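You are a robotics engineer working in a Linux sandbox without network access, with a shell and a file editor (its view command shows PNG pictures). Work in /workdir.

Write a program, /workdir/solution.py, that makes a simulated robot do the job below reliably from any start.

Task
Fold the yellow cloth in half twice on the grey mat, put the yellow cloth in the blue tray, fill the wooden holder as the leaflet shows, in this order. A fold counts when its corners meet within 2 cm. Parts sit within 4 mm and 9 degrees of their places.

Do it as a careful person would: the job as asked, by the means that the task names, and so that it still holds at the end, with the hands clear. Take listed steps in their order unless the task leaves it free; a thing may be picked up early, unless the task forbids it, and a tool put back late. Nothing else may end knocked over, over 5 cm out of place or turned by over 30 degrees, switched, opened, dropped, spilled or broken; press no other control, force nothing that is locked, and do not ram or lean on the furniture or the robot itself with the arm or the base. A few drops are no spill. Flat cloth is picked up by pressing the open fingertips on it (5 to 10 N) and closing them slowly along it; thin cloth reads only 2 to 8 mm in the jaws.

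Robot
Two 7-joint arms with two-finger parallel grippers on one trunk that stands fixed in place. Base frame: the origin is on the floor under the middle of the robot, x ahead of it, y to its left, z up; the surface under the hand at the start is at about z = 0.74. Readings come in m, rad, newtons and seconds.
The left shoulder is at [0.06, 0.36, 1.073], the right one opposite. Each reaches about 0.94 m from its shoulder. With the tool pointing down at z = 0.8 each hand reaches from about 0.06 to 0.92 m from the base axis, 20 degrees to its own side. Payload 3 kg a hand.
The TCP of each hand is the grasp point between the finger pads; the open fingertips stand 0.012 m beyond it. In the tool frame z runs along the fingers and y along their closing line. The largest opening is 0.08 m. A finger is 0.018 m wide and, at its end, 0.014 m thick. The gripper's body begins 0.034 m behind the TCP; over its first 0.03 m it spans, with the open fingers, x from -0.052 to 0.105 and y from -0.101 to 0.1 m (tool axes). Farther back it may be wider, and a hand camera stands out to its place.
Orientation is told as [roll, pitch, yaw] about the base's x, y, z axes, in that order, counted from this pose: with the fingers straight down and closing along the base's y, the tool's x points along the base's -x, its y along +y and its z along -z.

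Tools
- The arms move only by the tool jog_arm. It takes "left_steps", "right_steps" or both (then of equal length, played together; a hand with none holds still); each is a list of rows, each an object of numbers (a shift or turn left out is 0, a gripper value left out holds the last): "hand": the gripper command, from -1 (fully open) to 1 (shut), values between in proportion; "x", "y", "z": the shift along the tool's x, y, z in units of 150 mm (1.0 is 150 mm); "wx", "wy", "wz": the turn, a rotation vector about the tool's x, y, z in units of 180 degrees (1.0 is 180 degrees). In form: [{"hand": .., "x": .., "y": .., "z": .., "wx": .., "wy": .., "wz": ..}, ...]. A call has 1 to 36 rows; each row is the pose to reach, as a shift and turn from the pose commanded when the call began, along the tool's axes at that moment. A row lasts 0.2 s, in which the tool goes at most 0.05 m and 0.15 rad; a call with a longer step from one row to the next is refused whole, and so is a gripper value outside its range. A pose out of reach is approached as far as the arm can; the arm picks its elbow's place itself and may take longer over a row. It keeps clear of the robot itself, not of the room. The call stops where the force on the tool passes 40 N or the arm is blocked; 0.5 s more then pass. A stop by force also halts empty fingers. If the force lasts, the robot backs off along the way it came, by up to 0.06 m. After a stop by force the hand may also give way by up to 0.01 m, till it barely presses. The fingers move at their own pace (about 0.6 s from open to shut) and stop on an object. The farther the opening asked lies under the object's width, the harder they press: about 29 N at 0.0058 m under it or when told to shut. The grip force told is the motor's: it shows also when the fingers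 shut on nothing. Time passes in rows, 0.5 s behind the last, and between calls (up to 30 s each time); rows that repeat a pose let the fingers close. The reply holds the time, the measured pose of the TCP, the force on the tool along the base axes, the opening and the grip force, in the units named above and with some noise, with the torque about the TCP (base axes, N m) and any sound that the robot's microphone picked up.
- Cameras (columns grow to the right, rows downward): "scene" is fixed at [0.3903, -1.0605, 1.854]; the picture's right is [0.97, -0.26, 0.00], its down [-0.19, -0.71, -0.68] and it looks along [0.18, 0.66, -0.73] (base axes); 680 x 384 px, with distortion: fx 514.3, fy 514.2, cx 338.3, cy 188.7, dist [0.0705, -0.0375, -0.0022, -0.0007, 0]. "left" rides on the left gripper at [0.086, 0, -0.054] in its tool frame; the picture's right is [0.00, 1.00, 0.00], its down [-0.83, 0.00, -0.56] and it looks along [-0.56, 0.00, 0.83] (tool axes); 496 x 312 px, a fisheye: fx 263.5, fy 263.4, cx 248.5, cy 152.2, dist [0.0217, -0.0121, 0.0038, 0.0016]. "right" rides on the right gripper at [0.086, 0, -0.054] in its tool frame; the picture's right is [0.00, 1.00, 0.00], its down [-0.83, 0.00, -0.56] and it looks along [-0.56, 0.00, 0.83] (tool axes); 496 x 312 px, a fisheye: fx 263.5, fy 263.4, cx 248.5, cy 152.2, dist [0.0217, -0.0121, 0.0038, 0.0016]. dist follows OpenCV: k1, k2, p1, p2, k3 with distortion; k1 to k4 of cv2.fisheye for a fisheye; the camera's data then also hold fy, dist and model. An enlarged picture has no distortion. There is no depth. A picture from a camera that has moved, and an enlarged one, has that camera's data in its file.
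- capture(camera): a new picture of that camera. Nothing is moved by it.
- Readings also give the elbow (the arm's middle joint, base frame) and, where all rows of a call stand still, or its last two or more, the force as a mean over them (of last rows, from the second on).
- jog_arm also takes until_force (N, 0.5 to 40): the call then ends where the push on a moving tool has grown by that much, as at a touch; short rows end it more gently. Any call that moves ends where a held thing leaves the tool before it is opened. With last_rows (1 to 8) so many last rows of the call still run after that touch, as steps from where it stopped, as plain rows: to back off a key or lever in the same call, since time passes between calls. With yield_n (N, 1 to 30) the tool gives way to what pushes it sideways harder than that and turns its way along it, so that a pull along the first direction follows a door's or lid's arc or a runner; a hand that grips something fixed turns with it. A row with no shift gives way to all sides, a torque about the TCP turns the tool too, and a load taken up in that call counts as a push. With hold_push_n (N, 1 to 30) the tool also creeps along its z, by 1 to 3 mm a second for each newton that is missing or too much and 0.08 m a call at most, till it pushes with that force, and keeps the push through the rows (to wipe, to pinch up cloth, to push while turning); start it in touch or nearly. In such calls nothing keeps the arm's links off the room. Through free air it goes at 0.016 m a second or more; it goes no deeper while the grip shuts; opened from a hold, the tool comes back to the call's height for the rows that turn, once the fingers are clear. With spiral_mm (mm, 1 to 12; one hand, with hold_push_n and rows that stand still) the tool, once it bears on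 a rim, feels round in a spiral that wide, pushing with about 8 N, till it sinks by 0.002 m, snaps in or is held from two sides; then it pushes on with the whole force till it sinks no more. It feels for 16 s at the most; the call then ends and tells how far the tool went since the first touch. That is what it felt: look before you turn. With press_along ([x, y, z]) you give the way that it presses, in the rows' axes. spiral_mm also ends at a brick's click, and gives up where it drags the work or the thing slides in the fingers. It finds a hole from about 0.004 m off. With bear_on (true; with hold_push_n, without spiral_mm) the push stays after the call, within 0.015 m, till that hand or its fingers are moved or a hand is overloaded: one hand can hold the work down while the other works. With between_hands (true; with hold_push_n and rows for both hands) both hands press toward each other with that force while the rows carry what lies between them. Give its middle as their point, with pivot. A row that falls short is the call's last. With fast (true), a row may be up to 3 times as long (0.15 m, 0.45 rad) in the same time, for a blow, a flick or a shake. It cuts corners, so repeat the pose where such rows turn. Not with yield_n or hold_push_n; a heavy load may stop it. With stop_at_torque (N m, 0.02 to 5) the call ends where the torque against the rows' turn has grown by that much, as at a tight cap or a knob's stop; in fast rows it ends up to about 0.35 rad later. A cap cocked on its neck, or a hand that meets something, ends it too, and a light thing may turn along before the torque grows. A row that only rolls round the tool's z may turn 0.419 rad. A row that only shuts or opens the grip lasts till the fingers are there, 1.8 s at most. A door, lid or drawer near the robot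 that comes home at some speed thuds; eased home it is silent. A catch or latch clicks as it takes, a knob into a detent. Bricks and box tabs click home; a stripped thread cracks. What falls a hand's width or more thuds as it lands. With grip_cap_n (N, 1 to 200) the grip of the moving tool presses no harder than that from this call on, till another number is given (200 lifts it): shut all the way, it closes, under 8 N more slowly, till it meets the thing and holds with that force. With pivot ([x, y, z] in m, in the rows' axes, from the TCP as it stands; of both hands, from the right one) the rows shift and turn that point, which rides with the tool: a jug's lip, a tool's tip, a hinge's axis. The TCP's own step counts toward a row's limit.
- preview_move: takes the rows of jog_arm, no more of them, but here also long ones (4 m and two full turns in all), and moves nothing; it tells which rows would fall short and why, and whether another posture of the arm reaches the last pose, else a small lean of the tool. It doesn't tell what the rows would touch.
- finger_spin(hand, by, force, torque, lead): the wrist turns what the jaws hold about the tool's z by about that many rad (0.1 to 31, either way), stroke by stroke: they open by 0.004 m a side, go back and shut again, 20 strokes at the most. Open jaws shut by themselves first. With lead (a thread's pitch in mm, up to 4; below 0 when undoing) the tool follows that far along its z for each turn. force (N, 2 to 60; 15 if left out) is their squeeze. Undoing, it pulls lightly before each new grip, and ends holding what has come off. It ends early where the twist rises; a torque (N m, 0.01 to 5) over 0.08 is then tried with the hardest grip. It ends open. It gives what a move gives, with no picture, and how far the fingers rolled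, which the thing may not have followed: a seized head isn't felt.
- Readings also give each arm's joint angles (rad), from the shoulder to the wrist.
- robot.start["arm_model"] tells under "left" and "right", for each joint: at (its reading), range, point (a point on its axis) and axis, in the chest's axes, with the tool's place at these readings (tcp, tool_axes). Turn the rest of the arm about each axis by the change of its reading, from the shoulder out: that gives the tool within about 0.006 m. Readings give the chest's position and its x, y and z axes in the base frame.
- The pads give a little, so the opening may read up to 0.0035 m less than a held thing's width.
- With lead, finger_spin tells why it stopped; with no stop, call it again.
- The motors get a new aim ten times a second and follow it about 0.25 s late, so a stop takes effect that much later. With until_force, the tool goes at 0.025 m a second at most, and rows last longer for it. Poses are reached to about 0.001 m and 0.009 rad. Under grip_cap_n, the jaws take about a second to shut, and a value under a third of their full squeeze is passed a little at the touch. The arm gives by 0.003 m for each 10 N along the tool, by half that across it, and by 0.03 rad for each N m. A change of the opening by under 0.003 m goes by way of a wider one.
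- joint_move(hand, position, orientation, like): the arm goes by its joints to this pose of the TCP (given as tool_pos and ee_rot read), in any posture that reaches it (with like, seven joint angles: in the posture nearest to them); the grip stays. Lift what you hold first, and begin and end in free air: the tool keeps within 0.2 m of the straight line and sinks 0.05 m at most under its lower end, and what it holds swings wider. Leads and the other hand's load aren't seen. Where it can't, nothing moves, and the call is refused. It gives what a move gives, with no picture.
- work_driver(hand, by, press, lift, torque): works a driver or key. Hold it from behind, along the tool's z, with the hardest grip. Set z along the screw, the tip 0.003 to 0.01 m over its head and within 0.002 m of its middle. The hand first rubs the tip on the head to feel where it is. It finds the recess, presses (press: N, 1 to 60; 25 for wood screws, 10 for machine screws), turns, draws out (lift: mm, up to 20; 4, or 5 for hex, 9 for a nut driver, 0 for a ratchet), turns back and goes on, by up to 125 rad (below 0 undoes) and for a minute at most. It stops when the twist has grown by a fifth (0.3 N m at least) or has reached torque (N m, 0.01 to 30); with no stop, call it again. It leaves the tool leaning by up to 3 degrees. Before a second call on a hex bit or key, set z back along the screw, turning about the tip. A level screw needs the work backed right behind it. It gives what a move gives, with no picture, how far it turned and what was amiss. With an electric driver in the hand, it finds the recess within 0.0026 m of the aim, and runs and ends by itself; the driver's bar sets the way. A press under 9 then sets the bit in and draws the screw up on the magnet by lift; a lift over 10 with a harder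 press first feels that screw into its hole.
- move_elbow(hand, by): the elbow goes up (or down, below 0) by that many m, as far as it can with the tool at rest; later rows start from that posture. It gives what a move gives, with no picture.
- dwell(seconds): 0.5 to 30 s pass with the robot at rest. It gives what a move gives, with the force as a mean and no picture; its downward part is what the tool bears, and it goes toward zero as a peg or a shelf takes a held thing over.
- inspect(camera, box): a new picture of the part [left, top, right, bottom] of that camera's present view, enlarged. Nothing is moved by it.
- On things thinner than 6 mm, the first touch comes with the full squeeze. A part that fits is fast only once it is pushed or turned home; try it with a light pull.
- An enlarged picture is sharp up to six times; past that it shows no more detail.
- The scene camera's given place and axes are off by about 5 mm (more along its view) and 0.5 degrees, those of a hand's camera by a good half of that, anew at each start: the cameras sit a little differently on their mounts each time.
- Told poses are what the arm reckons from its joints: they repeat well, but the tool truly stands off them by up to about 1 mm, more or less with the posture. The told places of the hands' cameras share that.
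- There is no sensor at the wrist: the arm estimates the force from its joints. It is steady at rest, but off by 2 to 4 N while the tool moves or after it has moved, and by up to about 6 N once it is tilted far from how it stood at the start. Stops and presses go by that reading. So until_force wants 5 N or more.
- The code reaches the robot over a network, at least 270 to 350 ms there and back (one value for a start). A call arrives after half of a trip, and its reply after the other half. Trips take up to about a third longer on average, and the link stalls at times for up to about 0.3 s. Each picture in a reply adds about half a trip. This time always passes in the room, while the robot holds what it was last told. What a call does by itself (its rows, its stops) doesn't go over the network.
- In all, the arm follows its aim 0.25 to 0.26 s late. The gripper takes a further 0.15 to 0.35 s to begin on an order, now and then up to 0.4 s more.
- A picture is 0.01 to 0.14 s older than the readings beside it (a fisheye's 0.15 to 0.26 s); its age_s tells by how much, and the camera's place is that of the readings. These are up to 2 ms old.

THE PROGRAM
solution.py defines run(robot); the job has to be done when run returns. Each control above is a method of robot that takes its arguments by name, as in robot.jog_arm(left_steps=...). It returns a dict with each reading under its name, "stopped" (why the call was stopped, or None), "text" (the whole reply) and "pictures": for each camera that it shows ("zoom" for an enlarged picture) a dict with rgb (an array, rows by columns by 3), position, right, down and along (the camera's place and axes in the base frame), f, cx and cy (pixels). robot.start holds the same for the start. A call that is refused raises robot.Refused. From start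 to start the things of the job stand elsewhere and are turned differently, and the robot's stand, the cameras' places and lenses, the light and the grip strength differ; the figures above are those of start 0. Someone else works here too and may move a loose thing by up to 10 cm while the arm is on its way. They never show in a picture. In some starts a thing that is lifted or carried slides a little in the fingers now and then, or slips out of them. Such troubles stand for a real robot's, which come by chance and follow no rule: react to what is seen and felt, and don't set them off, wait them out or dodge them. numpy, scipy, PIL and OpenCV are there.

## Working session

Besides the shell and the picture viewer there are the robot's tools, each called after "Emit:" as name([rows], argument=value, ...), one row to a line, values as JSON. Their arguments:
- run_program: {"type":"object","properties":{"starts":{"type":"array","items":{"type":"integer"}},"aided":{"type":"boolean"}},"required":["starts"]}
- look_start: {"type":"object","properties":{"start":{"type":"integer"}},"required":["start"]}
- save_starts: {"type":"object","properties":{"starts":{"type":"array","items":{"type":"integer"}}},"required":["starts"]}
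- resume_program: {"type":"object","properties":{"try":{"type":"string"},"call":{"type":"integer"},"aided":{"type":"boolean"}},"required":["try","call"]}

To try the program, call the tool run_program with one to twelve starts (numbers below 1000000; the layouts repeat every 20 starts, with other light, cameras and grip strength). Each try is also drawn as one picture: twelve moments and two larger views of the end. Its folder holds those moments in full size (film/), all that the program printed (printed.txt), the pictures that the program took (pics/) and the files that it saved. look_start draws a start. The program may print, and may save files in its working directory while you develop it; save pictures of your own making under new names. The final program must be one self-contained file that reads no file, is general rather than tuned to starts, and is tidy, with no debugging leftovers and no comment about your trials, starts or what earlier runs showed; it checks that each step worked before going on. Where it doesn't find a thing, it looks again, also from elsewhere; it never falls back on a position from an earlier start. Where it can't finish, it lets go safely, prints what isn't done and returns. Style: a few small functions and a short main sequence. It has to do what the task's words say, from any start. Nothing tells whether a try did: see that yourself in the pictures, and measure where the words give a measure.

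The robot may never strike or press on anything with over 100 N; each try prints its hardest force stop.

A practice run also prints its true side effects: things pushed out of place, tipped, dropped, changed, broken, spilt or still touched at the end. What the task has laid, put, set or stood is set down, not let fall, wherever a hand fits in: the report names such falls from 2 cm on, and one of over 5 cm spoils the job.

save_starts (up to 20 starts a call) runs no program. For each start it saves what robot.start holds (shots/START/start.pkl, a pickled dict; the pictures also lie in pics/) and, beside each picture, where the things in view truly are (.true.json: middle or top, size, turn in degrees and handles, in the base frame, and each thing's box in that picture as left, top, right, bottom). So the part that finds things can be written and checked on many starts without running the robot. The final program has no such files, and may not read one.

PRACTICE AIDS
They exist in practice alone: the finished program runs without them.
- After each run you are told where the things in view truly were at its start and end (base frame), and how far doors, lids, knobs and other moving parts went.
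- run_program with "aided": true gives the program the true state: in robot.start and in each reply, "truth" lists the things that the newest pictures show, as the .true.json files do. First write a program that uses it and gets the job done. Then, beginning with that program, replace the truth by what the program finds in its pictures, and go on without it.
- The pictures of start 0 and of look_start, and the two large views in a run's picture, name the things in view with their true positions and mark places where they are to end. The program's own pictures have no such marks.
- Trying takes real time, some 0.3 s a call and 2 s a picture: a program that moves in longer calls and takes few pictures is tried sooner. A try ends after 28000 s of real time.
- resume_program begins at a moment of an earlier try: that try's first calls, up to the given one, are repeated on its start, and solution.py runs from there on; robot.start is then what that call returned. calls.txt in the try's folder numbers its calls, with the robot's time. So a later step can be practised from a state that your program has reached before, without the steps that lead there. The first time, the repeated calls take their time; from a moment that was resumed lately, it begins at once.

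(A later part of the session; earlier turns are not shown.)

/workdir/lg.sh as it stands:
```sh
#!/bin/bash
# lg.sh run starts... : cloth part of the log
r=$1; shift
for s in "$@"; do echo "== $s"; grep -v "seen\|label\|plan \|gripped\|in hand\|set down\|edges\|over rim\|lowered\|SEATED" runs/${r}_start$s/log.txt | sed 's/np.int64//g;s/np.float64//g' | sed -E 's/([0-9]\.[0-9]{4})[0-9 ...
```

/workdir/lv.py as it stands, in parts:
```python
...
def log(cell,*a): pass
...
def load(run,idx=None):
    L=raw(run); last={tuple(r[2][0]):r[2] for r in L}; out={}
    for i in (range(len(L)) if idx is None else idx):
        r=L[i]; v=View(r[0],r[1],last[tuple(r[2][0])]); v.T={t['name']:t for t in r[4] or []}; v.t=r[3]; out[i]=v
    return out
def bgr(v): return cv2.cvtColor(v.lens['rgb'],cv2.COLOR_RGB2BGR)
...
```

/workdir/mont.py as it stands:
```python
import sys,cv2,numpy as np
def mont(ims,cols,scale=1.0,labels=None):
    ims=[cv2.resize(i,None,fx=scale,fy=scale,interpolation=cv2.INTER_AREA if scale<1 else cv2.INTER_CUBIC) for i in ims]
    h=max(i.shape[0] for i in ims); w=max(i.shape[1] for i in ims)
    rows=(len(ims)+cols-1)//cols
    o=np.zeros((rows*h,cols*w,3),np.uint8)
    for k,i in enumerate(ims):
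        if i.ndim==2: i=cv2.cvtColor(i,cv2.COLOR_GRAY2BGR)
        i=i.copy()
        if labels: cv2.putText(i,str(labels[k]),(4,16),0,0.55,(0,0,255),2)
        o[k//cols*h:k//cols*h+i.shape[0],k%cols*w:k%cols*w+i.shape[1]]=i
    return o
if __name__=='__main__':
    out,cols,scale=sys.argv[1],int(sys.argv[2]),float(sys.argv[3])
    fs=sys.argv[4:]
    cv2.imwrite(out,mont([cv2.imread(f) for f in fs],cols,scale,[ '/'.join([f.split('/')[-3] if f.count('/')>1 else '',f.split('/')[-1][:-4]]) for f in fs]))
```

Emit:
run_program(starts=[2320,2321,2322,2326,2327,2328,2331,2332,2338,2339,2340,2342], aided=true)

```text
start 2320: the program ran to its end; ended at 461 s after 221 calls; force stops 0; side effects: none; picture: runs/048_start2320/film.png
truly, at the start (base frame, m): yellow cloth middle [0.63, 0.098, 0.755], its own corners [[0.652, 0.12, 0.741], [0.682, 0.06, 0.741], [0.52, 0.056, 0.741], [0.588, 0.225, 0.743]], 27% lying open; grey mat top [0.78, 0.045, 0.74], turned -90.0 degrees; cloth tray top [0.591, 0.393, 0.744], turned -106.0 degrees; finger cot jar middle [0.632, -0.468, 0.769], turned -78.0 degrees; cleaner bottle middle [0.516, -0.148, 0.79], turned -97.0 degrees; oil bottle middle [0.49, -0.287, 0.787], turned -133.0 degrees; dusting brush middle [0.547, -0.328, 0.787], turned -91.0 degrees; deburring stone middle [0.575, -0.149, 0.777], turned -40.0 degrees; blue tray middle [0.591, 0.393, 0.754], turned -106.0 degrees; wooden holder middle [0.705, -0.285, 0.754], turned -90.0 degrees
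truly, at the end (base frame, m): yellow cloth middle [0.593, 0.398, 0.748], its own corners [[0.509, 0.345, 0.745], [0.509, 0.356, 0.761], [0.508, 0.349, 0.75], [0.509, 0.345, 0.749]], 26% lying open; grey mat top [0.78, 0.045, 0.74], turned -90.0 degrees; cloth tray top [0.591, 0.393, 0.744], turned -106.0 degrees; finger cot jar middle [0.632, -0.468, 0.769], turned -78.0 degrees; cleaner bottle middle [0.569, -0.236, 0.79], turned -97.0 degrees; oil bottle middle [0.49, -0.287, 0.787], turned -133.0 degrees; dusting brush middle [0.547, -0.328, 0.787], turned -91.0 degrees; deburring stone middle [0.54, -0.416, 0.777], turned -120.0 degrees; blue tray middle [0.591, 0.393, 0.754], turned -106.0 degrees; wooden holder middle [0.705, -0.285, 0.754], turned -90.0 degrees
Trying again: the pinch missed the cloth

start 2321: the program ran to its end; ended at 801 s after 394 calls; force stops 0; side effects: none; picture: runs/048_start2321/film.png
truly, at the start (base frame, m): yellow cloth middle [0.671, 0.027, 0.755], its own corners [[0.684, 0.049, 0.741], [0.73, -0.003, 0.741], [0.573, -0.042, 0.741], [0.593, 0.153, 0.741]], 33% lying open; grey mat top [0.83, 0.045, 0.74], turned -90.0 degrees; cloth tray top [0.809, 0.371, 0.744], turned -60.0 degrees; finger cot jar middle [0.766, -0.073, 0.769], turned 50.0 degrees; cleaner bottle middle [0.55, -0.288, 0.79], turned 106.0 degrees; oil bottle middle [0.519, -0.123, 0.787], turned -96.0 degrees; dusting brush middle [0.633, -0.369, 0.787], turned -100.0 degrees; deburring stone middle [0.546, -0.211, 0.777], turned -104.0 degrees; wooden holder middle [0.755, -0.285, 0.754], turned -90.0 degrees; blue tray middle [0.809, 0.371, 0.754], turned -60.0 degrees; leaflet middle [0.969, -0.244, 0.873], turned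 -76.0 degrees
truly, at the end (base frame, m): yellow cloth middle [0.735, 0.077, 0.755], its own corners [[0.715, 0.218, 0.741], [0.727, -0.039, 0.744], [0.721, -0.084, 0.757], [0.769, 0.105, 0.779]], 21% lying open; grey mat top [0.83, 0.045, 0.74], turned -90.0 degrees; cloth tray top [0.809, 0.371, 0.744], turned -60.0 degrees; finger cot jar middle [0.768, -0.474, 0.769], turned 57.0 degrees; cleaner bottle middle [0.55, -0.288, 0.79], turned 106.0 degrees; oil bottle middle [0.631, -0.275, 0.787], turned -96.0 degrees; dusting brush middle [0.633, -0.369, 0.787], turned -100.0 degrees; blue tray middle [0.809, 0.371, 0.754], turned -60.0 degrees; wooden holder middle [0.755, -0.285, 0.754], turned -90.0 degrees; leaflet middle [0.969, -0.244, 0.873], turned -76.0 degrees
Trying again: the deburring stone slipped
Not done

start 2322: the program ran to its end; ended at 567 s after 254 calls; force stops 0; side effects: none; picture: runs/048_start2322/film.png
truly, at the start (base frame, m): yellow cloth middle [0.775, 0.117, 0.758], its own corners [[0.789, 0.141, 0.745], [0.832, 0.084, 0.741], [0.676, 0.083, 0.741], [0.699, 0.249, 0.742]], 34% lying open; grey mat top [0.93, 0.095, 0.74], turned -90.0 degrees; cloth tray top [0.784, 0.411, 0.744], turned -67.0 degrees; finger cot jar middle [0.678, -0.413, 0.769], turned 155.0 degrees; cleaner bottle middle [0.667, -0.159, 0.79], turned 149.0 degrees; oil bottle middle [0.81, -0.373, 0.787], turned -108.0 degrees; dusting brush middle [0.653, -0.237, 0.787], turned -105.0 degrees; deburring stone middle [0.745, -0.16, 0.777], turned -38.0 degrees; blue tray middle [0.784, 0.411, 0.754], turned -67.0 degrees; wooden holder middle [0.855, -0.235, 0.754], turned -90.0 degrees
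truly, at the end (base frame, m): yellow cloth middle [0.789, 0.411, 0.748], its own corners [[0.746, 0.324, 0.748], [0.758, 0.338, 0.752], [0.75, 0.32, 0.75], [0.743, 0.324, 0.748]], 26% lying open; grey mat top [0.93, 0.095, 0.74], turned -90.0 degrees; cloth tray top [0.784, 0.411, 0.744], turned -67.0 degrees; finger cot jar middle [0.678, -0.413, 0.769], turned 155.0 degrees; cleaner bottle middle [0.714, -0.307, 0.79], turned 149.0 degrees; oil bottle middle [0.81, -0.373, 0.787], turned -108.0 degrees; dusting brush middle [0.653, -0.237, 0.787], turned -105.0 degrees; deburring stone middle [0.77, -0.456, 0.777], turned -61.0 degrees; blue tray middle [0.784, 0.411, 0.754], turned -67.0 degrees; wooden holder middle [0.855, -0.235, 0.754], turned -90.0 degrees

start 2326: the program ran to its end; ended at 503 s after 245 calls; force stops 0; side effects: none; picture: runs/048_start2326/film.png
truly, at the start (base frame, m): yellow cloth middle [0.64, 0.078, 0.758], its own corners [[0.64, 0.116, 0.741], [0.697, 0.065, 0.741], [0.604, -0.036, 0.741], [0.52, 0.16, 0.741]], 31% lying open; grey mat top [0.78, 0.045, 0.74], turned -90.0 degrees; cloth tray top [0.605, 0.34, 0.744], turned -59.0 degrees; finger cot jar middle [0.555, -0.152, 0.769], turned 34.0 degrees; cleaner bottle middle [0.673, -0.115, 0.79], turned -2.0 degrees; oil bottle middle [0.476, -0.438, 0.787], turned 72.0 degrees; dusting brush middle [0.514, -0.22, 0.787], turned -96.0 degrees; deburring stone middle [0.593, -0.254, 0.777], turned -91.0 degrees; blue tray middle [0.605, 0.34, 0.754], turned -59.0 degrees; wooden holder middle [0.705, -0.285, 0.754], turned -90.0 degrees; leaflet middle [0.965, -0.359, 0.873], turned -91.0 degrees
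truly, at the end (base frame, m): yellow cloth middle [0.604, 0.342, 0.748], its own corners [[0.584, 0.246, 0.745], [0.576, 0.25, 0.757], [0.581, 0.244, 0.75], [0.583, 0.246, 0.748]], 27% lying open; grey mat top [0.78, 0.045, 0.74], turned -90.0 degrees; cloth tray top [0.605, 0.34, 0.744], turned -59.0 degrees; finger cot jar middle [0.58, -0.457, 0.769], turned 34.0 degrees; cleaner bottle middle [0.571, -0.346, 0.79], turned -2.0 degrees; oil bottle middle [0.476, -0.438, 0.787], turned 72.0 degrees; dusting brush middle [0.498, -0.527, 0.787], turned -96.0 degrees; deburring stone middle [0.68, -0.456, 0.777], turned -90.0 degrees; blue tray middle [0.605, 0.34, 0.754], turned -59.0 degrees; wooden holder middle [0.705, -0.285, 0.754], turned -90.0 degrees

start 2327: the program ran to its end; ended at 449 s after 220 calls; force stops 0; side effects: none; picture: runs/048_start2327/film.png
truly, at the start (base frame, m): yellow cloth middle [0.714, 0.106, 0.758], its own corners [[0.72, 0.129, 0.743], [0.766, 0.077, 0.741], [0.625, 0.044, 0.741], [0.611, 0.206, 0.742]], 29% lying open; grey mat top [0.88, 0.045, 0.74], turned -90.0 degrees; cloth tray top [0.828, 0.415, 0.744], turned -122.0 degrees; finger cot jar middle [0.589, -0.444, 0.769], turned 74.0 degrees; cleaner bottle middle [0.813, -0.14, 0.79], turned 68.0 degrees; oil bottle middle [0.731, -0.444, 0.787], turned 56.0 degrees; dusting brush middle [0.674, -0.264, 0.787], turned -123.0 degrees; deburring stone middle [0.719, -0.153, 0.777], turned -35.0 degrees
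truly, at the end (base frame, m): yellow cloth middle [0.836, 0.416, 0.748], its own corners [[0.855, 0.319, 0.745], [0.847, 0.324, 0.76], [0.856, 0.319, 0.756], [0.856, 0.318, 0.748]], 27% lying open; grey mat top [0.88, 0.045, 0.74], turned -90.0 degrees; cloth tray top [0.828, 0.415, 0.744], turned -122.0 degrees; finger cot jar middle [0.589, -0.444, 0.769], turned 74.0 degrees; cleaner bottle middle [0.598, -0.216, 0.79], turned 68.0 degrees; oil bottle middle [0.731, -0.444, 0.787], turned 56.0 degrees; dusting brush middle [0.674, -0.264, 0.787], turned -123.0 degrees; deburring stone middle [0.668, -0.353, 0.777], turned -120.0 degrees; blue tray middle [0.828, 0.415, 0.754], turned -122.0 degrees; wooden holder middle [0.805, -0.285, 0.754], turned -90.0 degrees

start 2328: the program ran to its end; ended at 582 s after 284 calls; force stops 0; side effects: none; picture: runs/048_start2328/film.png
truly, at the start (base frame, m): yellow cloth middle [0.729, 0.059, 0.759], its own corners [[0.727, 0.076, 0.741], [0.78, 0.031, 0.741], [0.643, -0.009, 0.741], [0.636, 0.174, 0.742]], 32% lying open; grey mat top [0.88, -0.005, 0.74], turned -90.0 degrees; cloth tray top [0.856, 0.309, 0.744], turned -110.0 degrees; finger cot jar middle [0.745, -0.555, 0.769], turned 74.0 degrees; cleaner bottle middle [0.795, -0.193, 0.79], turned -109.0 degrees; oil bottle middle [0.703, -0.25, 0.787], turned -80.0 degrees; dusting brush middle [0.63, -0.351, 0.787], turned -70.0 degrees; deburring stone middle [0.635, -0.225, 0.777], turned -59.0 degrees
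truly, at the end (base frame, m): yellow cloth middle [0.86, 0.303, 0.75], its own corners [[0.769, 0.273, 0.745], [0.771, 0.276, 0.755], [0.767, 0.27, 0.752], [0.768, 0.268, 0.75]], 26% lying open; grey mat top [0.88, -0.005, 0.74], turned -90.0 degrees; cloth tray top [0.856, 0.309, 0.744], turned -110.0 degrees; finger cot jar middle [0.745, -0.555, 0.769], turned 74.0 degrees; cleaner bottle middle [0.665, -0.436, 0.79], turned -109.0 degrees; oil bottle middle [0.649, -0.527, 0.787], turned -80.0 degrees; dusting brush middle [0.63, -0.351, 0.787], turned -70.0 degrees; deburring stone middle [0.688, -0.315, 0.777], turned 89.0 degrees; blue tray middle [0.856, 0.309, 0.754], turned -110.0 degrees; wooden holder middle [0.805, -0.335, 0.754], turned -90.0 degrees
Trying again: the fingers did not get all of the hem

start 2331: the program ran to its end; ended at 383 s after 189 calls; force stops 0; side effects: none; picture: runs/048_start2331/film.png
truly, at the start (base frame, m): yellow cloth middle [0.706, 0.113, 0.756], its own corners [[0.694, 0.14, 0.742], [0.77, 0.111, 0.741], [0.669, -0.006, 0.741], [0.577, 0.174, 0.742]], 33% lying open; grey mat top [0.83, 0.045, 0.74], turned -90.0 degrees; cloth tray top [0.708, 0.39, 0.744], turned -66.0 degrees; finger cot jar middle [0.576, -0.437, 0.769], turned -43.0 degrees; cleaner bottle middle [0.676, -0.076, 0.79], turned -157.0 degrees; oil bottle middle [0.582, -0.301, 0.787], turned -56.0 degrees; dusting brush middle [0.665, -0.337, 0.787], turned -80.0 degrees; deburring stone middle [0.578, -0.233, 0.777], turned -74.0 degrees; wooden holder middle [0.755, -0.285, 0.754], turned -90.0 degrees; blue tray middle [0.708, 0.39, 0.754], turned -66.0 degrees
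truly, at the end (base frame, m): yellow cloth middle [0.708, 0.39, 0.75], its own corners [[0.671, 0.3, 0.745], [0.666, 0.304, 0.756], [0.666, 0.302, 0.75], [0.677, 0.297, 0.749]], 27% lying open; grey mat top [0.83, 0.045, 0.74], turned -90.0 degrees; cloth tray top [0.708, 0.39, 0.744], turned -66.0 degrees; finger cot jar middle [0.576, -0.437, 0.769], turned -43.0 degrees; cleaner bottle middle [0.676, -0.467, 0.79], turned -158.0 degrees; oil bottle middle [0.582, -0.301, 0.787], turned -56.0 degrees; dusting brush middle [0.665, -0.337, 0.787], turned -80.0 degrees; deburring stone middle [0.578, -0.233, 0.777], turned -74.0 degrees; blue tray middle [0.708, 0.39, 0.754], turned -66.0 degrees; wooden holder middle [0.755, -0.285, 0.754], turned -90.0 degrees

start 2332: the program ran to its end; ended at 484 s after 234 calls; force stops 0; side effects: none; picture: runs/048_start2332/film.png
truly, at the start (base frame, m): yellow cloth middle [0.711, 0.052, 0.759], its own corners [[0.722, 0.07, 0.743], [0.762, 0.008, 0.741], [0.62, -0.003, 0.741], [0.635, 0.169, 0.742]], 27% lying open; grey mat top [0.83, -0.005, 0.74], turned -90.0 degrees; cloth tray top [0.773, 0.286, 0.744], turned -117.0 degrees; finger cot jar middle [0.751, -0.512, 0.769], turned -23.0 degrees; cleaner bottle middle [0.692, -0.118, 0.79], turned -15.0 degrees; oil bottle middle [0.53, -0.118, 0.787], turned -54.0 degrees; dusting brush middle [0.63, -0.419, 0.787], turned -73.0 degrees; deburring stone middle [0.709, -0.173, 0.777], turned -43.0 degrees; wooden holder middle [0.755, -0.335, 0.754], turned -90.0 degrees; blue tray middle [0.773, 0.286, 0.754], turned -117.0 degrees
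truly, at the end (base frame, m): yellow cloth middle [0.775, 0.292, 0.749], its own corners [[0.684, 0.254, 0.745], [0.685, 0.266, 0.759], [0.681, 0.256, 0.749], [0.685, 0.253, 0.748]], 26% lying open; grey mat top [0.83, -0.005, 0.74], turned -90.0 degrees; cloth tray top [0.773, 0.286, 0.744], turned -117.0 degrees; finger cot jar middle [0.751, -0.512, 0.769], turned -23.0 degrees; cleaner bottle middle [0.63, -0.337, 0.79], turned -16.0 degrees; oil bottle middle [0.555, -0.377, 0.787], turned -54.0 degrees; dusting brush middle [0.63, -0.419, 0.787], turned -73.0 degrees; deburring stone middle [0.645, -0.507, 0.777], turned -121.0 degrees; blue tray middle [0.773, 0.286, 0.754], turned -117.0 degrees; wooden holder middle [0.755, -0.335, 0.754], turned -90.0 degrees

start 2338: the program ran to its end; ended at 533 s after 254 calls; force stops 0; side effects: none; picture: runs/048_start2338/film.png
truly, at the start (base frame, m): yellow cloth middle [0.757, 0.172, 0.754], its own corners [[0.777, 0.193, 0.741], [0.814, 0.129, 0.741], [0.657, 0.121, 0.741], [0.689, 0.303, 0.742]], 30% lying open; grey mat top [0.88, 0.145, 0.74], turned -90.0 degrees; cloth tray top [0.76, 0.504, 0.744], turned -71.0 degrees; finger cot jar middle [0.597, -0.279, 0.769], turned 160.0 degrees; cleaner bottle middle [0.575, -0.078, 0.79], turned -180.0 degrees; oil bottle middle [0.641, -0.151, 0.787], turned 21.0 degrees; dusting brush middle [0.718, -0.121, 0.787], turned -102.0 degrees; deburring stone middle [0.627, -0.069, 0.777], turned -82.0 degrees; blue tray middle [0.76, 0.504, 0.754], turned -71.0 degrees; wooden holder middle [0.805, -0.185, 0.754], turned -90.0 degrees
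truly, at the end (base frame, m): yellow cloth middle [0.763, 0.507, 0.749], its own corners [[0.721, 0.419, 0.745], [0.719, 0.425, 0.758], [0.719, 0.417, 0.751], [0.723, 0.417, 0.747]], 26% lying open; grey mat top [0.88, 0.145, 0.74], turned -90.0 degrees; cloth tray top [0.76, 0.504, 0.744], turned -71.0 degrees; finger cot jar middle [0.597, -0.279, 0.769], turned 160.0 degrees; cleaner bottle middle [0.683, -0.338, 0.79], turned -180.0 degrees; oil bottle middle [0.618, -0.409, 0.787], turned 21.0 degrees; dusting brush middle [0.775, -0.359, 0.787], turned -40.0 degrees; deburring stone middle [0.674, -0.228, 0.777], turned 60.0 degrees; blue tray middle [0.76, 0.504, 0.754], turned -71.0 degrees; wooden holder middle [0.805, -0.185, 0.754], turned -90.0 degrees

start 2339: the program ran to its end; ended at 668 s after 314 calls; force stops 0; side effects: none; picture: runs/048_start2339/film.png
truly, at the start (base frame, m): yellow cloth middle [0.671, 0.134, 0.756], its own corners [[0.673, 0.147, 0.741], [0.726, 0.101, 0.741], [0.581, 0.062, 0.741], [0.579, 0.25, 0.742]], 31% lying open; grey mat top [0.83, 0.095, 0.74], turned -90.0 degrees; cloth tray top [0.609, 0.399, 0.744], turned -90.0 degrees; finger cot jar middle [0.673, 0.001, 0.769], turned 28.0 degrees; cleaner bottle middle [0.599, -0.38, 0.79], turned 5.0 degrees; oil bottle middle [0.605, -0.175, 0.787], turned -165.0 degrees; dusting brush middle [0.632, -0.301, 0.787], turned -110.0 degrees; deburring stone middle [0.619, -0.226, 0.777], turned -85.0 degrees; wooden holder middle [0.755, -0.235, 0.754], turned -90.0 degrees; blue tray middle [0.609, 0.399, 0.754], turned -90.0 degrees; leaflet middle [0.956, -0.285, 0.873], turned -97.0 degrees
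truly, at the end (base frame, m): yellow cloth middle [0.566, 0.12, 0.742], its own corners [[0.495, 0.264, 0.741], [0.495, -0.023, 0.741], [0.497, -0.025, 0.742], [0.497, 0.265, 0.745]], 52% lying open; grey mat top [0.83, 0.095, 0.74], turned -90.0 degrees; cloth tray top [0.609, 0.399, 0.744], turned -90.0 degrees; finger cot jar middle [0.698, -0.421, 0.769], turned 25.0 degrees; cleaner bottle middle [0.599, -0.38, 0.79], turned 5.0 degrees; oil bottle middle [0.549, -0.28, 0.787], turned -165.0 degrees; dusting brush middle [0.632, -0.301, 0.787], turned -110.0 degrees; deburring stone middle [0.619, -0.226, 0.777], turned -85.0 degrees; blue tray middle [0.609, 0.399, 0.754], turned -90.0 degrees; wooden holder middle [0.755, -0.235, 0.754], turned -90.0 degrees
Trying again: the pinch missed the cloth
Trying again: the fingers did not get all of the hem
Trying again: the fingers did not get all of the hem
Trying again: the fingers did not get all of the hem
Not done

start 2340: the program ran to its end; ended at 462 s after 218 calls; force stops 0; side effects: none; picture: runs/048_start2340/film.png
truly, at the start (base frame, m): yellow cloth middle [0.63, 0.097, 0.755], its own corners [[0.652, 0.12, 0.741], [0.682, 0.06, 0.741], [0.52, 0.056, 0.741], [0.588, 0.225, 0.743]], 27% lying open; grey mat top [0.78, 0.045, 0.74], turned -90.0 degrees; cloth tray top [0.591, 0.392, 0.744], turned -106.0 degrees; finger cot jar middle [0.632, -0.468, 0.769], turned -78.0 degrees; cleaner bottle middle [0.516, -0.148, 0.79], turned -97.0 degrees; oil bottle middle [0.49, -0.287, 0.787], turned -133.0 degrees; dusting brush middle [0.547, -0.328, 0.787], turned -91.0 degrees; deburring stone middle [0.575, -0.149, 0.777], turned -40.0 degrees; wooden holder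 middle [0.705, -0.285, 0.754], turned -90.0 degrees; leaflet middle [0.964, -0.347, 0.873], turned -80.0 degrees; blue tray middle [0.591, 0.392, 0.754], turned -106.0 degrees
truly, at the end (base frame, m): yellow cloth middle [0.595, 0.392, 0.748], its own corners [[0.511, 0.344, 0.745], [0.508, 0.353, 0.759], [0.507, 0.346, 0.748], [0.51, 0.344, 0.747]], 26% lying open; grey mat top [0.78, 0.045, 0.74], turned -90.0 degrees; cloth tray top [0.591, 0.392, 0.744], turned -106.0 degrees; finger cot jar middle [0.632, -0.468, 0.769], turned -78.0 degrees; cleaner bottle middle [0.739, -0.464, 0.79], turned -93.0 degrees; oil bottle middle [0.49, -0.287, 0.787], turned -133.0 degrees; dusting brush middle [0.547, -0.328, 0.787], turned -91.0 degrees; deburring stone middle [0.539, -0.413, 0.777], turned -120.0 degrees; blue tray middle [0.591, 0.392, 0.754], turned -106.0 degrees; wooden holder middle [0.705, -0.285, 0.754], turned -90.0 degrees
Trying again: the cleaner bottle slipped

start 2342: the program ran to its end; ended at 603 s after 260 calls; force stops 0; side effects: none; picture: runs/048_start2342/film.png
truly, at the start (base frame, m): yellow cloth middle [0.775, 0.117, 0.758], its own corners [[0.789, 0.141, 0.745], [0.832, 0.084, 0.741], [0.676, 0.083, 0.741], [0.699, 0.249, 0.742]], 34% lying open; grey mat top [0.93, 0.095, 0.74], turned -90.0 degrees; cloth tray top [0.784, 0.411, 0.744], turned -67.0 degrees; finger cot jar middle [0.678, -0.414, 0.769], turned 155.0 degrees; cleaner bottle middle [0.667, -0.159, 0.79], turned 149.0 degrees; oil bottle middle [0.81, -0.374, 0.787], turned -108.0 degrees; dusting brush middle [0.653, -0.237, 0.787], turned -105.0 degrees; deburring stone middle [0.745, -0.16, 0.777], turned -38.0 degrees
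truly, at the end (base frame, m): yellow cloth middle [0.756, 0.102, 0.752], its own corners [[0.746, 0.152, 0.742], [0.79, 0.037, 0.748], [0.73, 0.027, 0.754], [0.597, 0.159, 0.741]], 36% lying open; grey mat top [0.93, 0.095, 0.74], turned -90.0 degrees; finger cot jar middle [0.678, -0.414, 0.769], turned 155.0 degrees; cleaner bottle middle [0.712, -0.307, 0.79], turned 149.0 degrees; oil bottle middle [0.81, -0.374, 0.787], turned -108.0 degrees; dusting brush middle [0.638, -0.335, 0.787], turned -45.0 degrees; deburring stone middle [0.794, -0.504, 0.752], turned -145.0 degrees; blue tray middle [0.784, 0.411, 0.754], turned -67.0 degrees; wooden holder middle [0.855, -0.235, 0.754], turned -90.0 degrees; leaflet middle [1.071, -0.171, 0.873], turned -76.0 degrees
Trying again: the deburring stone slipped
Trying again: the fingers did not get all of the hem
Trying again: a corner of the cloth does not lie flat
Trying again: a corner of the cloth does not lie flat
Not done
```

```bash
cd /workdir; python3 sm.py 048; python3 rel2.py 048; grep "swept\|PINCH" runs/048_*/log.txt | sed 's/runs.048_start//; s/.log.txt//; s/|.*//' | awk '{printf "%s;", $0}' | sed 's/0\.00/./g' | cut -c1-3000
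```

```text
2320 0 14 v12:o0.27 SP !pinch_missed_the_cloth v16:o0.22 SP v21:o0.7 SW v22:o0.79 F1 w1.9/1.9 v36:(4,8,288) TU v38:(4,8,289) F2 w3.1/2.4 UNWIND@397 v50:(2,5,17) ST w5.0 v57:(4,4,19)
2321 0 14 v12:o0.33 SP v17:o0.71 STOP@179 !deburring_stone_slipped v24:o0.71 SW v29:o0.76 F1 w1.8/1.8 UNWIND@364 v47:(7,9,292) TU v49:(7,11,293) F2 w2.0/2.5 v63:(11,39,156) ST w3.5 v71:(22,30,172) GA UNWIND@573 v73:(29,89,251) SP v78:o0.32 SP v84:o0.34 SW v85:o0.32 SP
2322 0 14 v12:o0.34 SP v17:o0.66 SW v18:o0.66 SW v19:o0.66 SP UNWIND@268 v24:o0.84 SW v29:o0.9 F1 w2.1/2.6 v43:(5,11,292) TU v45:(5,11,290) F2 w3.0/2.4 v59:(7,9,23) ST w4.2 v66:(3,6,21)
2326 0 14 v18:o0.31 SP v23:o0.77 SW v28:o0.9 F1 w1.9/1.0 v42:(8,17,296) TU v44:(10,14,298) F2 w2.6/2.6 UNWIND@437 v56:(3,4,13) ST w4.5 v63:(3,3,15)
2327 0 14 v9:o0.29 SP v22:o0.85 SW v23:o0.87 F1 w1.9/1.5 v39:(7,9,290) TU v41:(7,11,292) F2 w2.7/2.7 v53:(2,10,17) ST w5.3 v60:(3,8,18)
2328 0 14 v12:o0.32 SP v21:o0.73 SW v30:o0.82 F1 w1.8/0.9 !fingers_did_not_get_all v38:o0.86 F1 w1.8/1.2 v56:(10,11,294) TU v58:(12,12,295) F2 w2.4/2.4 v72:(4,6,12) ST w4.2 v79:(3,7,11)
2331 0 14 v9:o0.33 SP v14:o0.96 SW v15:o0.96 F1 w1.6/1.3 v31:(8,13,297) TU v33:(10,13,298) F2 w2.5/2.4 v47:(5,8,14) ST w5.0 v54:(6,7,15)
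2332 1 14 v15:o0.27 SP v24:o0.79 SW v25:o0.88 F1 w1.4/2.2 v39:(5,10,295) TU v41:(7,10,294) F2 w2.5/2.5 v55:(2,3,14) ST w4.3 v62:(3,5,18)
2338 0 14 v18:o0.3 SP v23:o0.84 SW v28:o0.85 F1 w1.7/2.0 v42:(6,8,293) TU v44:(7,9,292) F2 w2.5/2.5 v58:(2,3,14) ST w4.2 v65:(3,6,14)
2339 1 14 v9:o0.31 SP !pinch_missed_the_cloth v13:o0.32 SP v18:o0.68 SW v23:o0.86 F1 w1.6/0.6 !fingers_did_not_get_all v31:o0.96 F1 w0.0/0.0 !fingers_did_not_get_all v41:o0.9 F1 w1.9/0.0 !fingers_did_not_get_all v51:o0.85 GA v53:o0.32 SP v58:o0.64 SW v59:o0.63 SW v60:o0.63 SP v65:o0.73 SW v66:o0.85 F1 w1.9/1.9
2340 0 14 v12:o0.27 SP v19:o0.63 SW v20:o0.72 STOP@189 !cleaner_bottle_slipped v27:o0.72 F1 w1.7/1.4 UNWIND@304 v41:(3,10,296) TU v43:(5,13,294) F2 w2.6/2.3 UNWIND@396 v55:(2,2,15) ST w4.9 v62:(2,4,17)
2342 1 14 v12:o0.34 SP v17:o0.68 SW v18:o0.75 SW v19:o0.74 SP UNWIND@271 v24:o0.66 STOP@300 !deburring_stone_slipped v27:o0.66 SW v32:o0.62 SW v33:o0.59 SP STOP@408 v39:o0.65 SW v40:o0.62 F1 w2.0/0.0 !fingers_did_not_get_all v48:o0.61 F1 !corner_of_the_cloth_does v51:o0.61 F1 !corner_of_the_cloth_does v54:o0.61 GA
fold1 L | R: laid>opened>end
2320  10, -3,18 >   2,  0, 4 >   1,  0, 4 |  11,  8,21 >   2,  2, 6 >   2,  3, 7
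2321  14, -5,20 >   4, -1, 8 >   4, -1, 6 |  13, 10,13 >   6,  4,11 >   4,  3, 8
2322   8, -1,21 >  -4,  3, 2 >  -4,  3, 2 |  -6,  7, 1 >  -2,  9, 1 >  -3, 10, 4
2326  13, -8,18 >   7, -1,10 >   6,  0, 6 |  15, 20,16 >   2, 18, 4 >   0, 17, 4
2327  14,  0,19 >   3,  2, 8 >   3,  3, 5 |   9, 11, 8 >   2,  8,-2 >   2,  9,-1
2328  20, -2,18 >   9,  2, 6 >   9,  2, 4 |  15,  6,13 >   7,  4,11 >   5,  5, 9
2331  15, -4,21 >   6,  2, 6 >   6,  3, 5 |  16, 16,14 >   5,  8,13 >   3,  7,10
2332  10,-10,21 >   4, -3,14 >   1, -2, 5 |  14, 12,21 >   1,  6, 8 >   2,  6, 8
2338  12, -4,18 >   4,  0, 6 >   4,  0, 5 |  13,  6,20 >   3,  4, 8 >   3,  3, 7
2340  12, -3,17 >   3,  1, 3 >   3,  1, 1 |  11, 11,20 >   1,  7, 8 >   1,  7, 7
fold2 laid|opened|end
2320   0,  0, 6  15, -2,21  14, -1,23 |  -1,  0, 5   9,  0,15   2,  1, 7 |  -1,  0, 5   9,  0,15   1,  1, 6 =17
2321 -15,-38, 2  79,-135, 3  11, -5,15 | -15,-38, 2  79,-135, 3   6, -5, 9 | -15,-38, 2  79,-135, 3   5, -5, 9 =156
2322   0, -6, 4  14,-23,13   8,-13,31 |   0, -6, 3   7,-20, 9  -8, -9, 9 |   0, -6, 3   6,-21, 8  -8, -9, 4 =23
2326   0, -1, 2  14, -2,25  12, -3,27 |   1,  0, 2   6,  2,14  -2, -1, 5 |   1,  0, 3   5,  2,12  -1,  0, 6 =13
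2327  -1,  0, 2  15, -4,20  13, -3,27 |  -2,  0, 1  10, -3,17  -3, -3,12 |  -2,  0, 1   8, -2,14  -3, -3,11 =17
2328  -3,  0, 6  12, -5,21  11, -1,23 |  -4,  0, 4   4, -2,11  -1,  1, 6 |  -4,  0, 4   4, -2,11  -1,  1, 6 =12
2331  -5, -8, 6  11,  0,22  11, -3,24 |  -5, -7, 3   2,  2, 6   3, -1,13 |  -5, -7, 3   2,  3, 4   4,  0,11 =14
2332  -1, -2, 4  13, -3,24  11, -2,27 |  -1, -2, 2   7,  0,13  -3, -1, 3 |  -1, -2, 2   6,  0,13  -3, -1, 3 =14
2338  -2, -2, 5  10, -4,21   9, -2,22 |  -2, -1, 2   3, -4,13  -3, -1, 4 |  -2, -1, 1   3, -4,13  -3, -1, 4 =14
2340  -2,  1, 2  15,  2,18  13,  1,22 |  -1,  1, 2   7,  4,14  -1,  3, 3 |  -1,  1, 2   7,  4,13  -1,  3, 3 =15
stow laid|opened|end
2320   0,  0, 3   5,  3, 4   2,  1, 3 |   1,  1, 3   7,  4, 7   2,  4, 4 |   0,  0, 4  10,  3,16   3,  2, 5 =19
2321 -31,-27,-9  41,-144,-32 -17,-17, 1 | -26,-29,-17  53,-156,-19  -7,-22,-6 | -23,-35, 0  56,-163, 0  -5,-27,10 =172
2322  -2, -3, 1  -3,-11,-12  -7, -6, 9 |  -2, -3,-1   6,-17,-2  -6, -3, 7 |  -1, -3, 0   7,-19, 4  -6, -5, 2 =21
2326   1,  2, 3   5,  4, 6   1,  1, 7 |   1,  1, 3   7,  5, 7   1,  3, 6 |   1,  1, 3   8,  5,12   0,  4, 5 =15
2327   1,  2, 3   6,  3, 3  -1,  0, 5 |   0,  1, 3   8,  3, 5   0,  0, 6 |  -1,  0, 3   9, -1,15  -1,  0,11 =18
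2328  -3, -2, 6   1, -1, 5  -1,  0, 7 |  -4, -3, 6   3,  0, 8  -3, -1, 9 |  -5, -1, 5   4, -1,10  -4,  1, 7 =11
2331  -5, -6, 1   4,  4, 4   3,  2, 5 |  -5, -4, 1   3,  5, 4   4,  5, 5 |  -5, -4, 4   4,  4, 5   6,  3,11 =15
2332   0, -1, 2   4,  2, 5  -1,  0, 7 |  -1, -2, 3   9,  7, 7   1,  4, 8 |   0, -1, 3  11,  5,14   0,  4, 4 =18
2338  -3, -2, 2   0, -1, 5  -3, -1, 5 |  -3, -2, 3   6,  0, 9   0,  2, 6 |  -3, -1, 2   6,  0,13  -1,  3, 6 =14
2340   0,  0, 3   5,  5, 8   1,  3, 7 |   1,  0, 3   6,  6, 7   2,  4, 7 |   0,  1, 2   8,  6,14   1,  4, 3 =17
2320:[109 v14] PINCH [0.0, .34] ;2320:[120 v15] PINCH [0.0] ;2320:[158 v18] PINCH [.22, .31] ;2320:[236 v21] swept 0.3 [-2.0, -0.2, 7.9];2321:[114 v14] PINCH [.25, .32] ;2321:[244 v24] swept 0.3 [-6.3, 1.7, 10.3];2321:[545 v71] PINCH [.2] ;2321:[594 v75] PINCH [.35, .32] ;2321:[660 v80] PINCH [.3, 0.0] ;2321:[673 v81] PINCH [.25] ;2321:[735 v84] swept 0.3 [0.7, -0.3, 9.9];2321:[762 v87] PINCH [.5, .7] ;2322:[114 v14] PINCH [.27, .34] ;2322:[186 v17] swept 0.3 [-2.5, -1.1, 10.3];2322:[210 v18] swept 0.27 [-2.8, -3.2, 9.6];2322:[236 v21] PINCH [.22, .19] ;2322:[290 v24] swept 0.3 [1.0, 1.4, 8.0];2326:[166 v20] PINCH [.26, .26] ;2326:[233 v23] swept 0.3 [-0.9, 0.0, 5.7];2327:[83 v11] PINCH [.3, .38] ;2327:[222 v22] swept 0.3 [-3.0, -0.1, 10.1];2328:[106 v14] PINCH [.24, .24] ;2328:[205 v21] swept 0.3 [-1.9, -2.6, 10.3];2331:[82 v11] PINCH [.24, .25] ;2331:[153 v14] swept 0.3 [-1.7, 1.4, 11.6];2332:[141 v17] PINCH [.25, .29] ;2332:[250 v24] swept 0.3 [-1.1, -1.1, 9.0];2338:[179 v20] PINCH [.17, .28] ;2338:[262 v23] swept 0.3 [-6.0, -1.2, 16.6];2339:[84 v11] PINCH [0.0, .22] ;2339:[97 v12] PINCH [0.0] ;2339:[128 v15] PINCH [.22, .29] ;2339:[183 v18] swept 0.3 [0.2, 1.0, 8.5];2339:[406 v51] PINCH [.19] ;2339:[450 v55] PINCH [.26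, .19] ;2339:[505 v58] swept 0.3 [-0.3, -1.0, 9.9];2339:[528 v59] swept 0.29 [-1.0, -0.2, 11.6];2339:[552 v62] PINCH [.19, .7] ;2339:[596 v65] swept 0.3 [-0.6, 0.5, 8.3];2340:[110 v14] PINCH [.2, .32] ;2340:[160 v19] swept 0.3 [0.5, 1.9, 8.6];2342:[110 v14] PINCH [.31, .43] ;2342:[174 v17] swept 0.3 [-1.8, -1.8, 10.1];2342:[196 v18] swept 0.265 [0.3, 3.4, 9.9];2342:[221 v21] PINCH [.27, .23] ;2342:[324 v27] swept 0.3 [0.3, -2.8, 9.0];2342:[386 v32] swept 0.3 [-3.2, 0.9, 10.4];2342:[408 v35] PINCH [.23, 0.0] ;2342:[422 v36] PINCH [.27] ;2342:[477 v39] swept 0.3 [0.6, -1.7, 10.3];2342:[582 v54] PINCH [.23] ;
```

```bash
cd /workdir && W=150 ./lg.sh 048 2320 | grep -v pull | sed -n 3,12p; W=150 ./lg.sh 048 2339 | grep -v pull| sed -n 3,12p; cat > t38.py <<'E'
"""pinch close views: run/start:idx[,idx] with the spot"""
from lv import *
ims=[];lab=[]
for a in sys.argv[1:]:
    run,idx=a.split(':'); run=run.replace('/','_start')
    for i,v in load(run,[int(k) for k in idx.split(',')]).items():
        im=bgr(v)[40:, 48:448]; ims.append(np.uint8(((im/np.percentile(im,99))**1.6*240).clip(0,255))); lab.append(run[-4:]+' %d'%i)
cv2.imwrite('v/a.png',mont(ims,4,1,lab))
E
python3 t38.py 048/2320:13,15,16,17 048/2339:10,12,13,14 046/2279:15,18 047/2292:16 042/2219:10
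```

```text
[85 v11] edge felt 0.4300 -0.0001
[92 v12] LOOK [0.184 0.227] 0.0234 | 652,120,1 682,60,1 520,56,1 588,225,3 top 48 open 0.27 d 67 123 190
[92 v12] STEP spread
[108 v14] LAG [[0.0, 0.0, 0.003, -0.058, 0.011, 0.055], [-0.001, 0.002, 0.005, 0.049, 0.121, 0.021]] [] {'left': array([   0.6025,    0.1973,    0.794
[109 v14] PINCH [0.0, 0.0034] | 653,119,1 681,60,1 553,46,38 620,212,3 top 69 open 0.21 d 65 99 182
[120 v15] PINCH [0.0] | 654,118,1 681,61,1 552,46,38 654,200,3 top 68 open 0.2 d 63 82 188
[130 v15] TROUBLE the pinch missed the cloth
[140 v16] LOOK [0.183 0.192] 0.0192 | 654,118,1 681,61,1 542,40,1 654,200,3 top 47 open 0.22 d 63 82 195
[140 v16] STEP spread
[156 v18] LAG [[0.0, 0.001, 0.004, 0.007, 0.096, -0.064], [-0.0, 0.002, 0.005, 0.002, 0.093, 0.35]] [] {'left': array([   0.6624,    0.1692,    0.7937
[62 v8] edge felt 0.4800 -0.0004
[68 v9] LOOK [0.219 0.198] 0.027 | 673,147,1 726,101,1 581,62,1 579,250,2 top 59 open 0.31 d 70 125 209
[68 v9] STEP spread
[83 v11] LAG [[0.0, -0.001, 0.003, 0.011, 0.174, -0.053], [-0.0, 0.001, 0.004, 0.059, -0.068, 0.114]] [] {'left': array([  0.6082,   0.23  ,   0.7946,
[84 v11] PINCH [0.0, 0.0022] | 673,146,1 726,101,1 603,60,22 602,257,2 top 59 open 0.3 d 70 113 199
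[97 v12] PINCH [0.0] | 675,148,1 726,101,1 603,61,22 633,267,2 top 58 open 0.3 d 69 115 209
[102 v12] TROUBLE the pinch missed the cloth
[112 v13] LOOK [0.196 0.22 ] 0.0281 | 675,148,1 726,101,1 600,53,1 633,267,2 top 59 open 0.32 d 69 121 217
[112 v13] STEP spread
[128 v15] PINCH [0.0022, 0.0029] | 679,150,1 726,101,1 623,55,51 650,263,44 top 61 open 0.26 d 68 121 210
```

View /workdir/v/a.png

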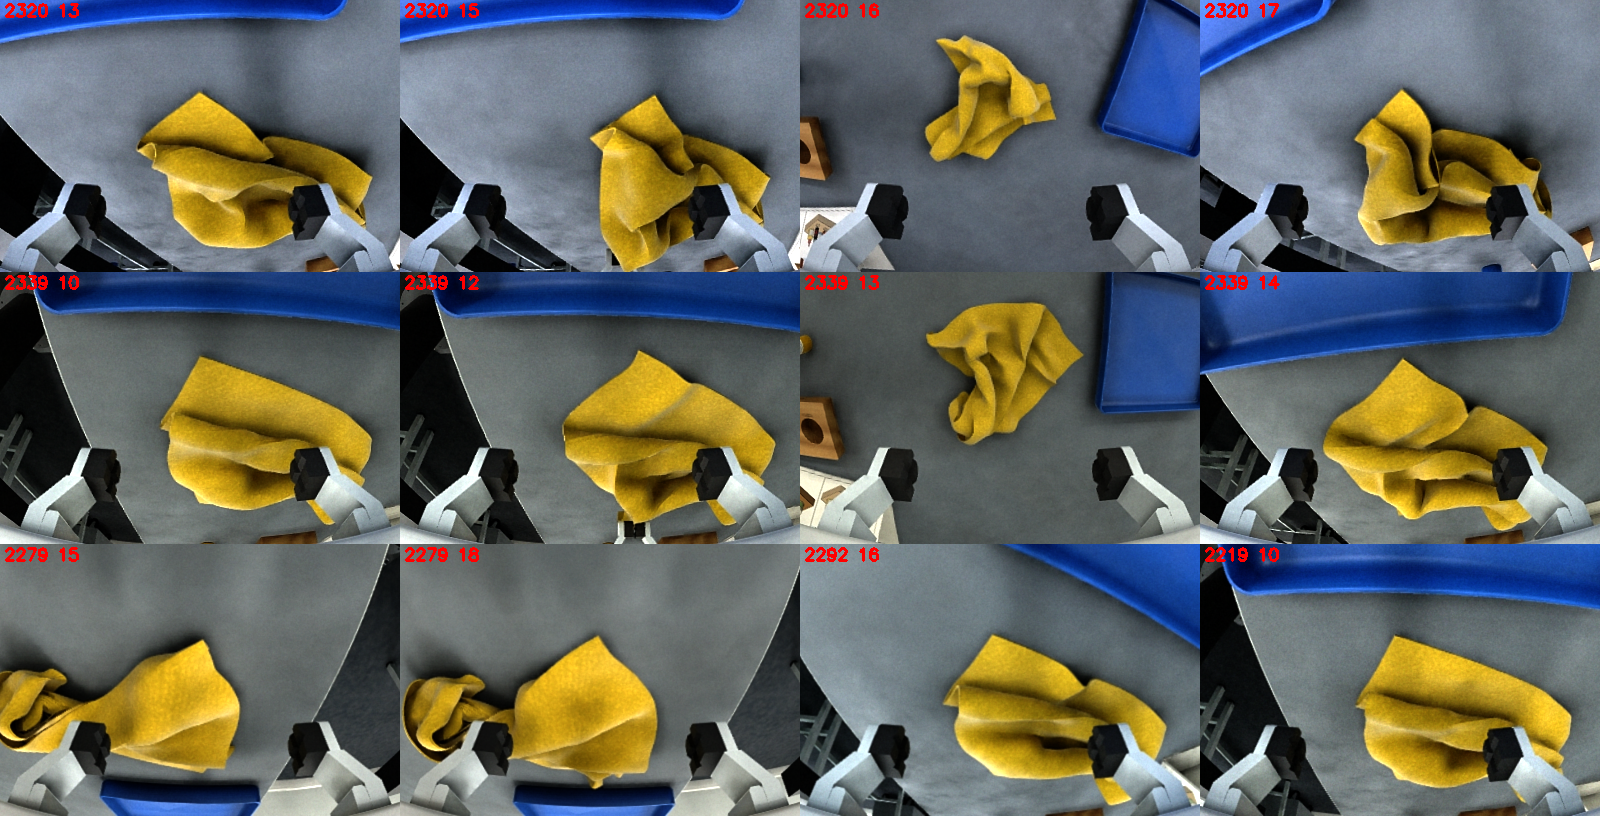

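```bash
cd /workdir && W=200 ./lg.sh 048 2342 | grep "STOP"; cat > t39.py <<'E'
"""left hand's view right after the fold-2 scoop"""
from lv import *
import re
ims=[];lab=[]
for d in sorted(sum((glob.glob(f'runs/{a}') for a in sys.argv[1:]),[])):
    L=open(d+'/log.txt').readlines(); vi=lambda l:int(l.split(']')[0].split('v')[1])
    k=[i for i,l in enumerate(L) if 'STEP fold_again' in l]
    if not k: continue
    l=[x for x in L[k[0]:] if '] SCOOP' in x][0]; l2=[x for x in L[k[0]:] if '] drawn' in x][0]
    for i,v in load(d[5:],[vi(l)-2,vi(l),vi(l2)-1]).items():
        im=bgr(v); im=im[140:300,148:348]; ims.append(np.uint8(((im/np.percentile(im,99))**1.6*240).clip(0,255))); lab.append(d[-4:]+' %.1f'%(v.opening*1e3))
cv2.imwrite('v/a.png',mont(ims,6,1.33,lab))
E
python3 t39.py '048_*'
```

```text
[300 v26] STOP stopped in row 17 (right hand): the held thing left the tool; the commanded pose is now the measured one
[408 v35] STOP stopped in row 4 (right hand): the held thing left the tool; the commanded pose is now the measured one
```

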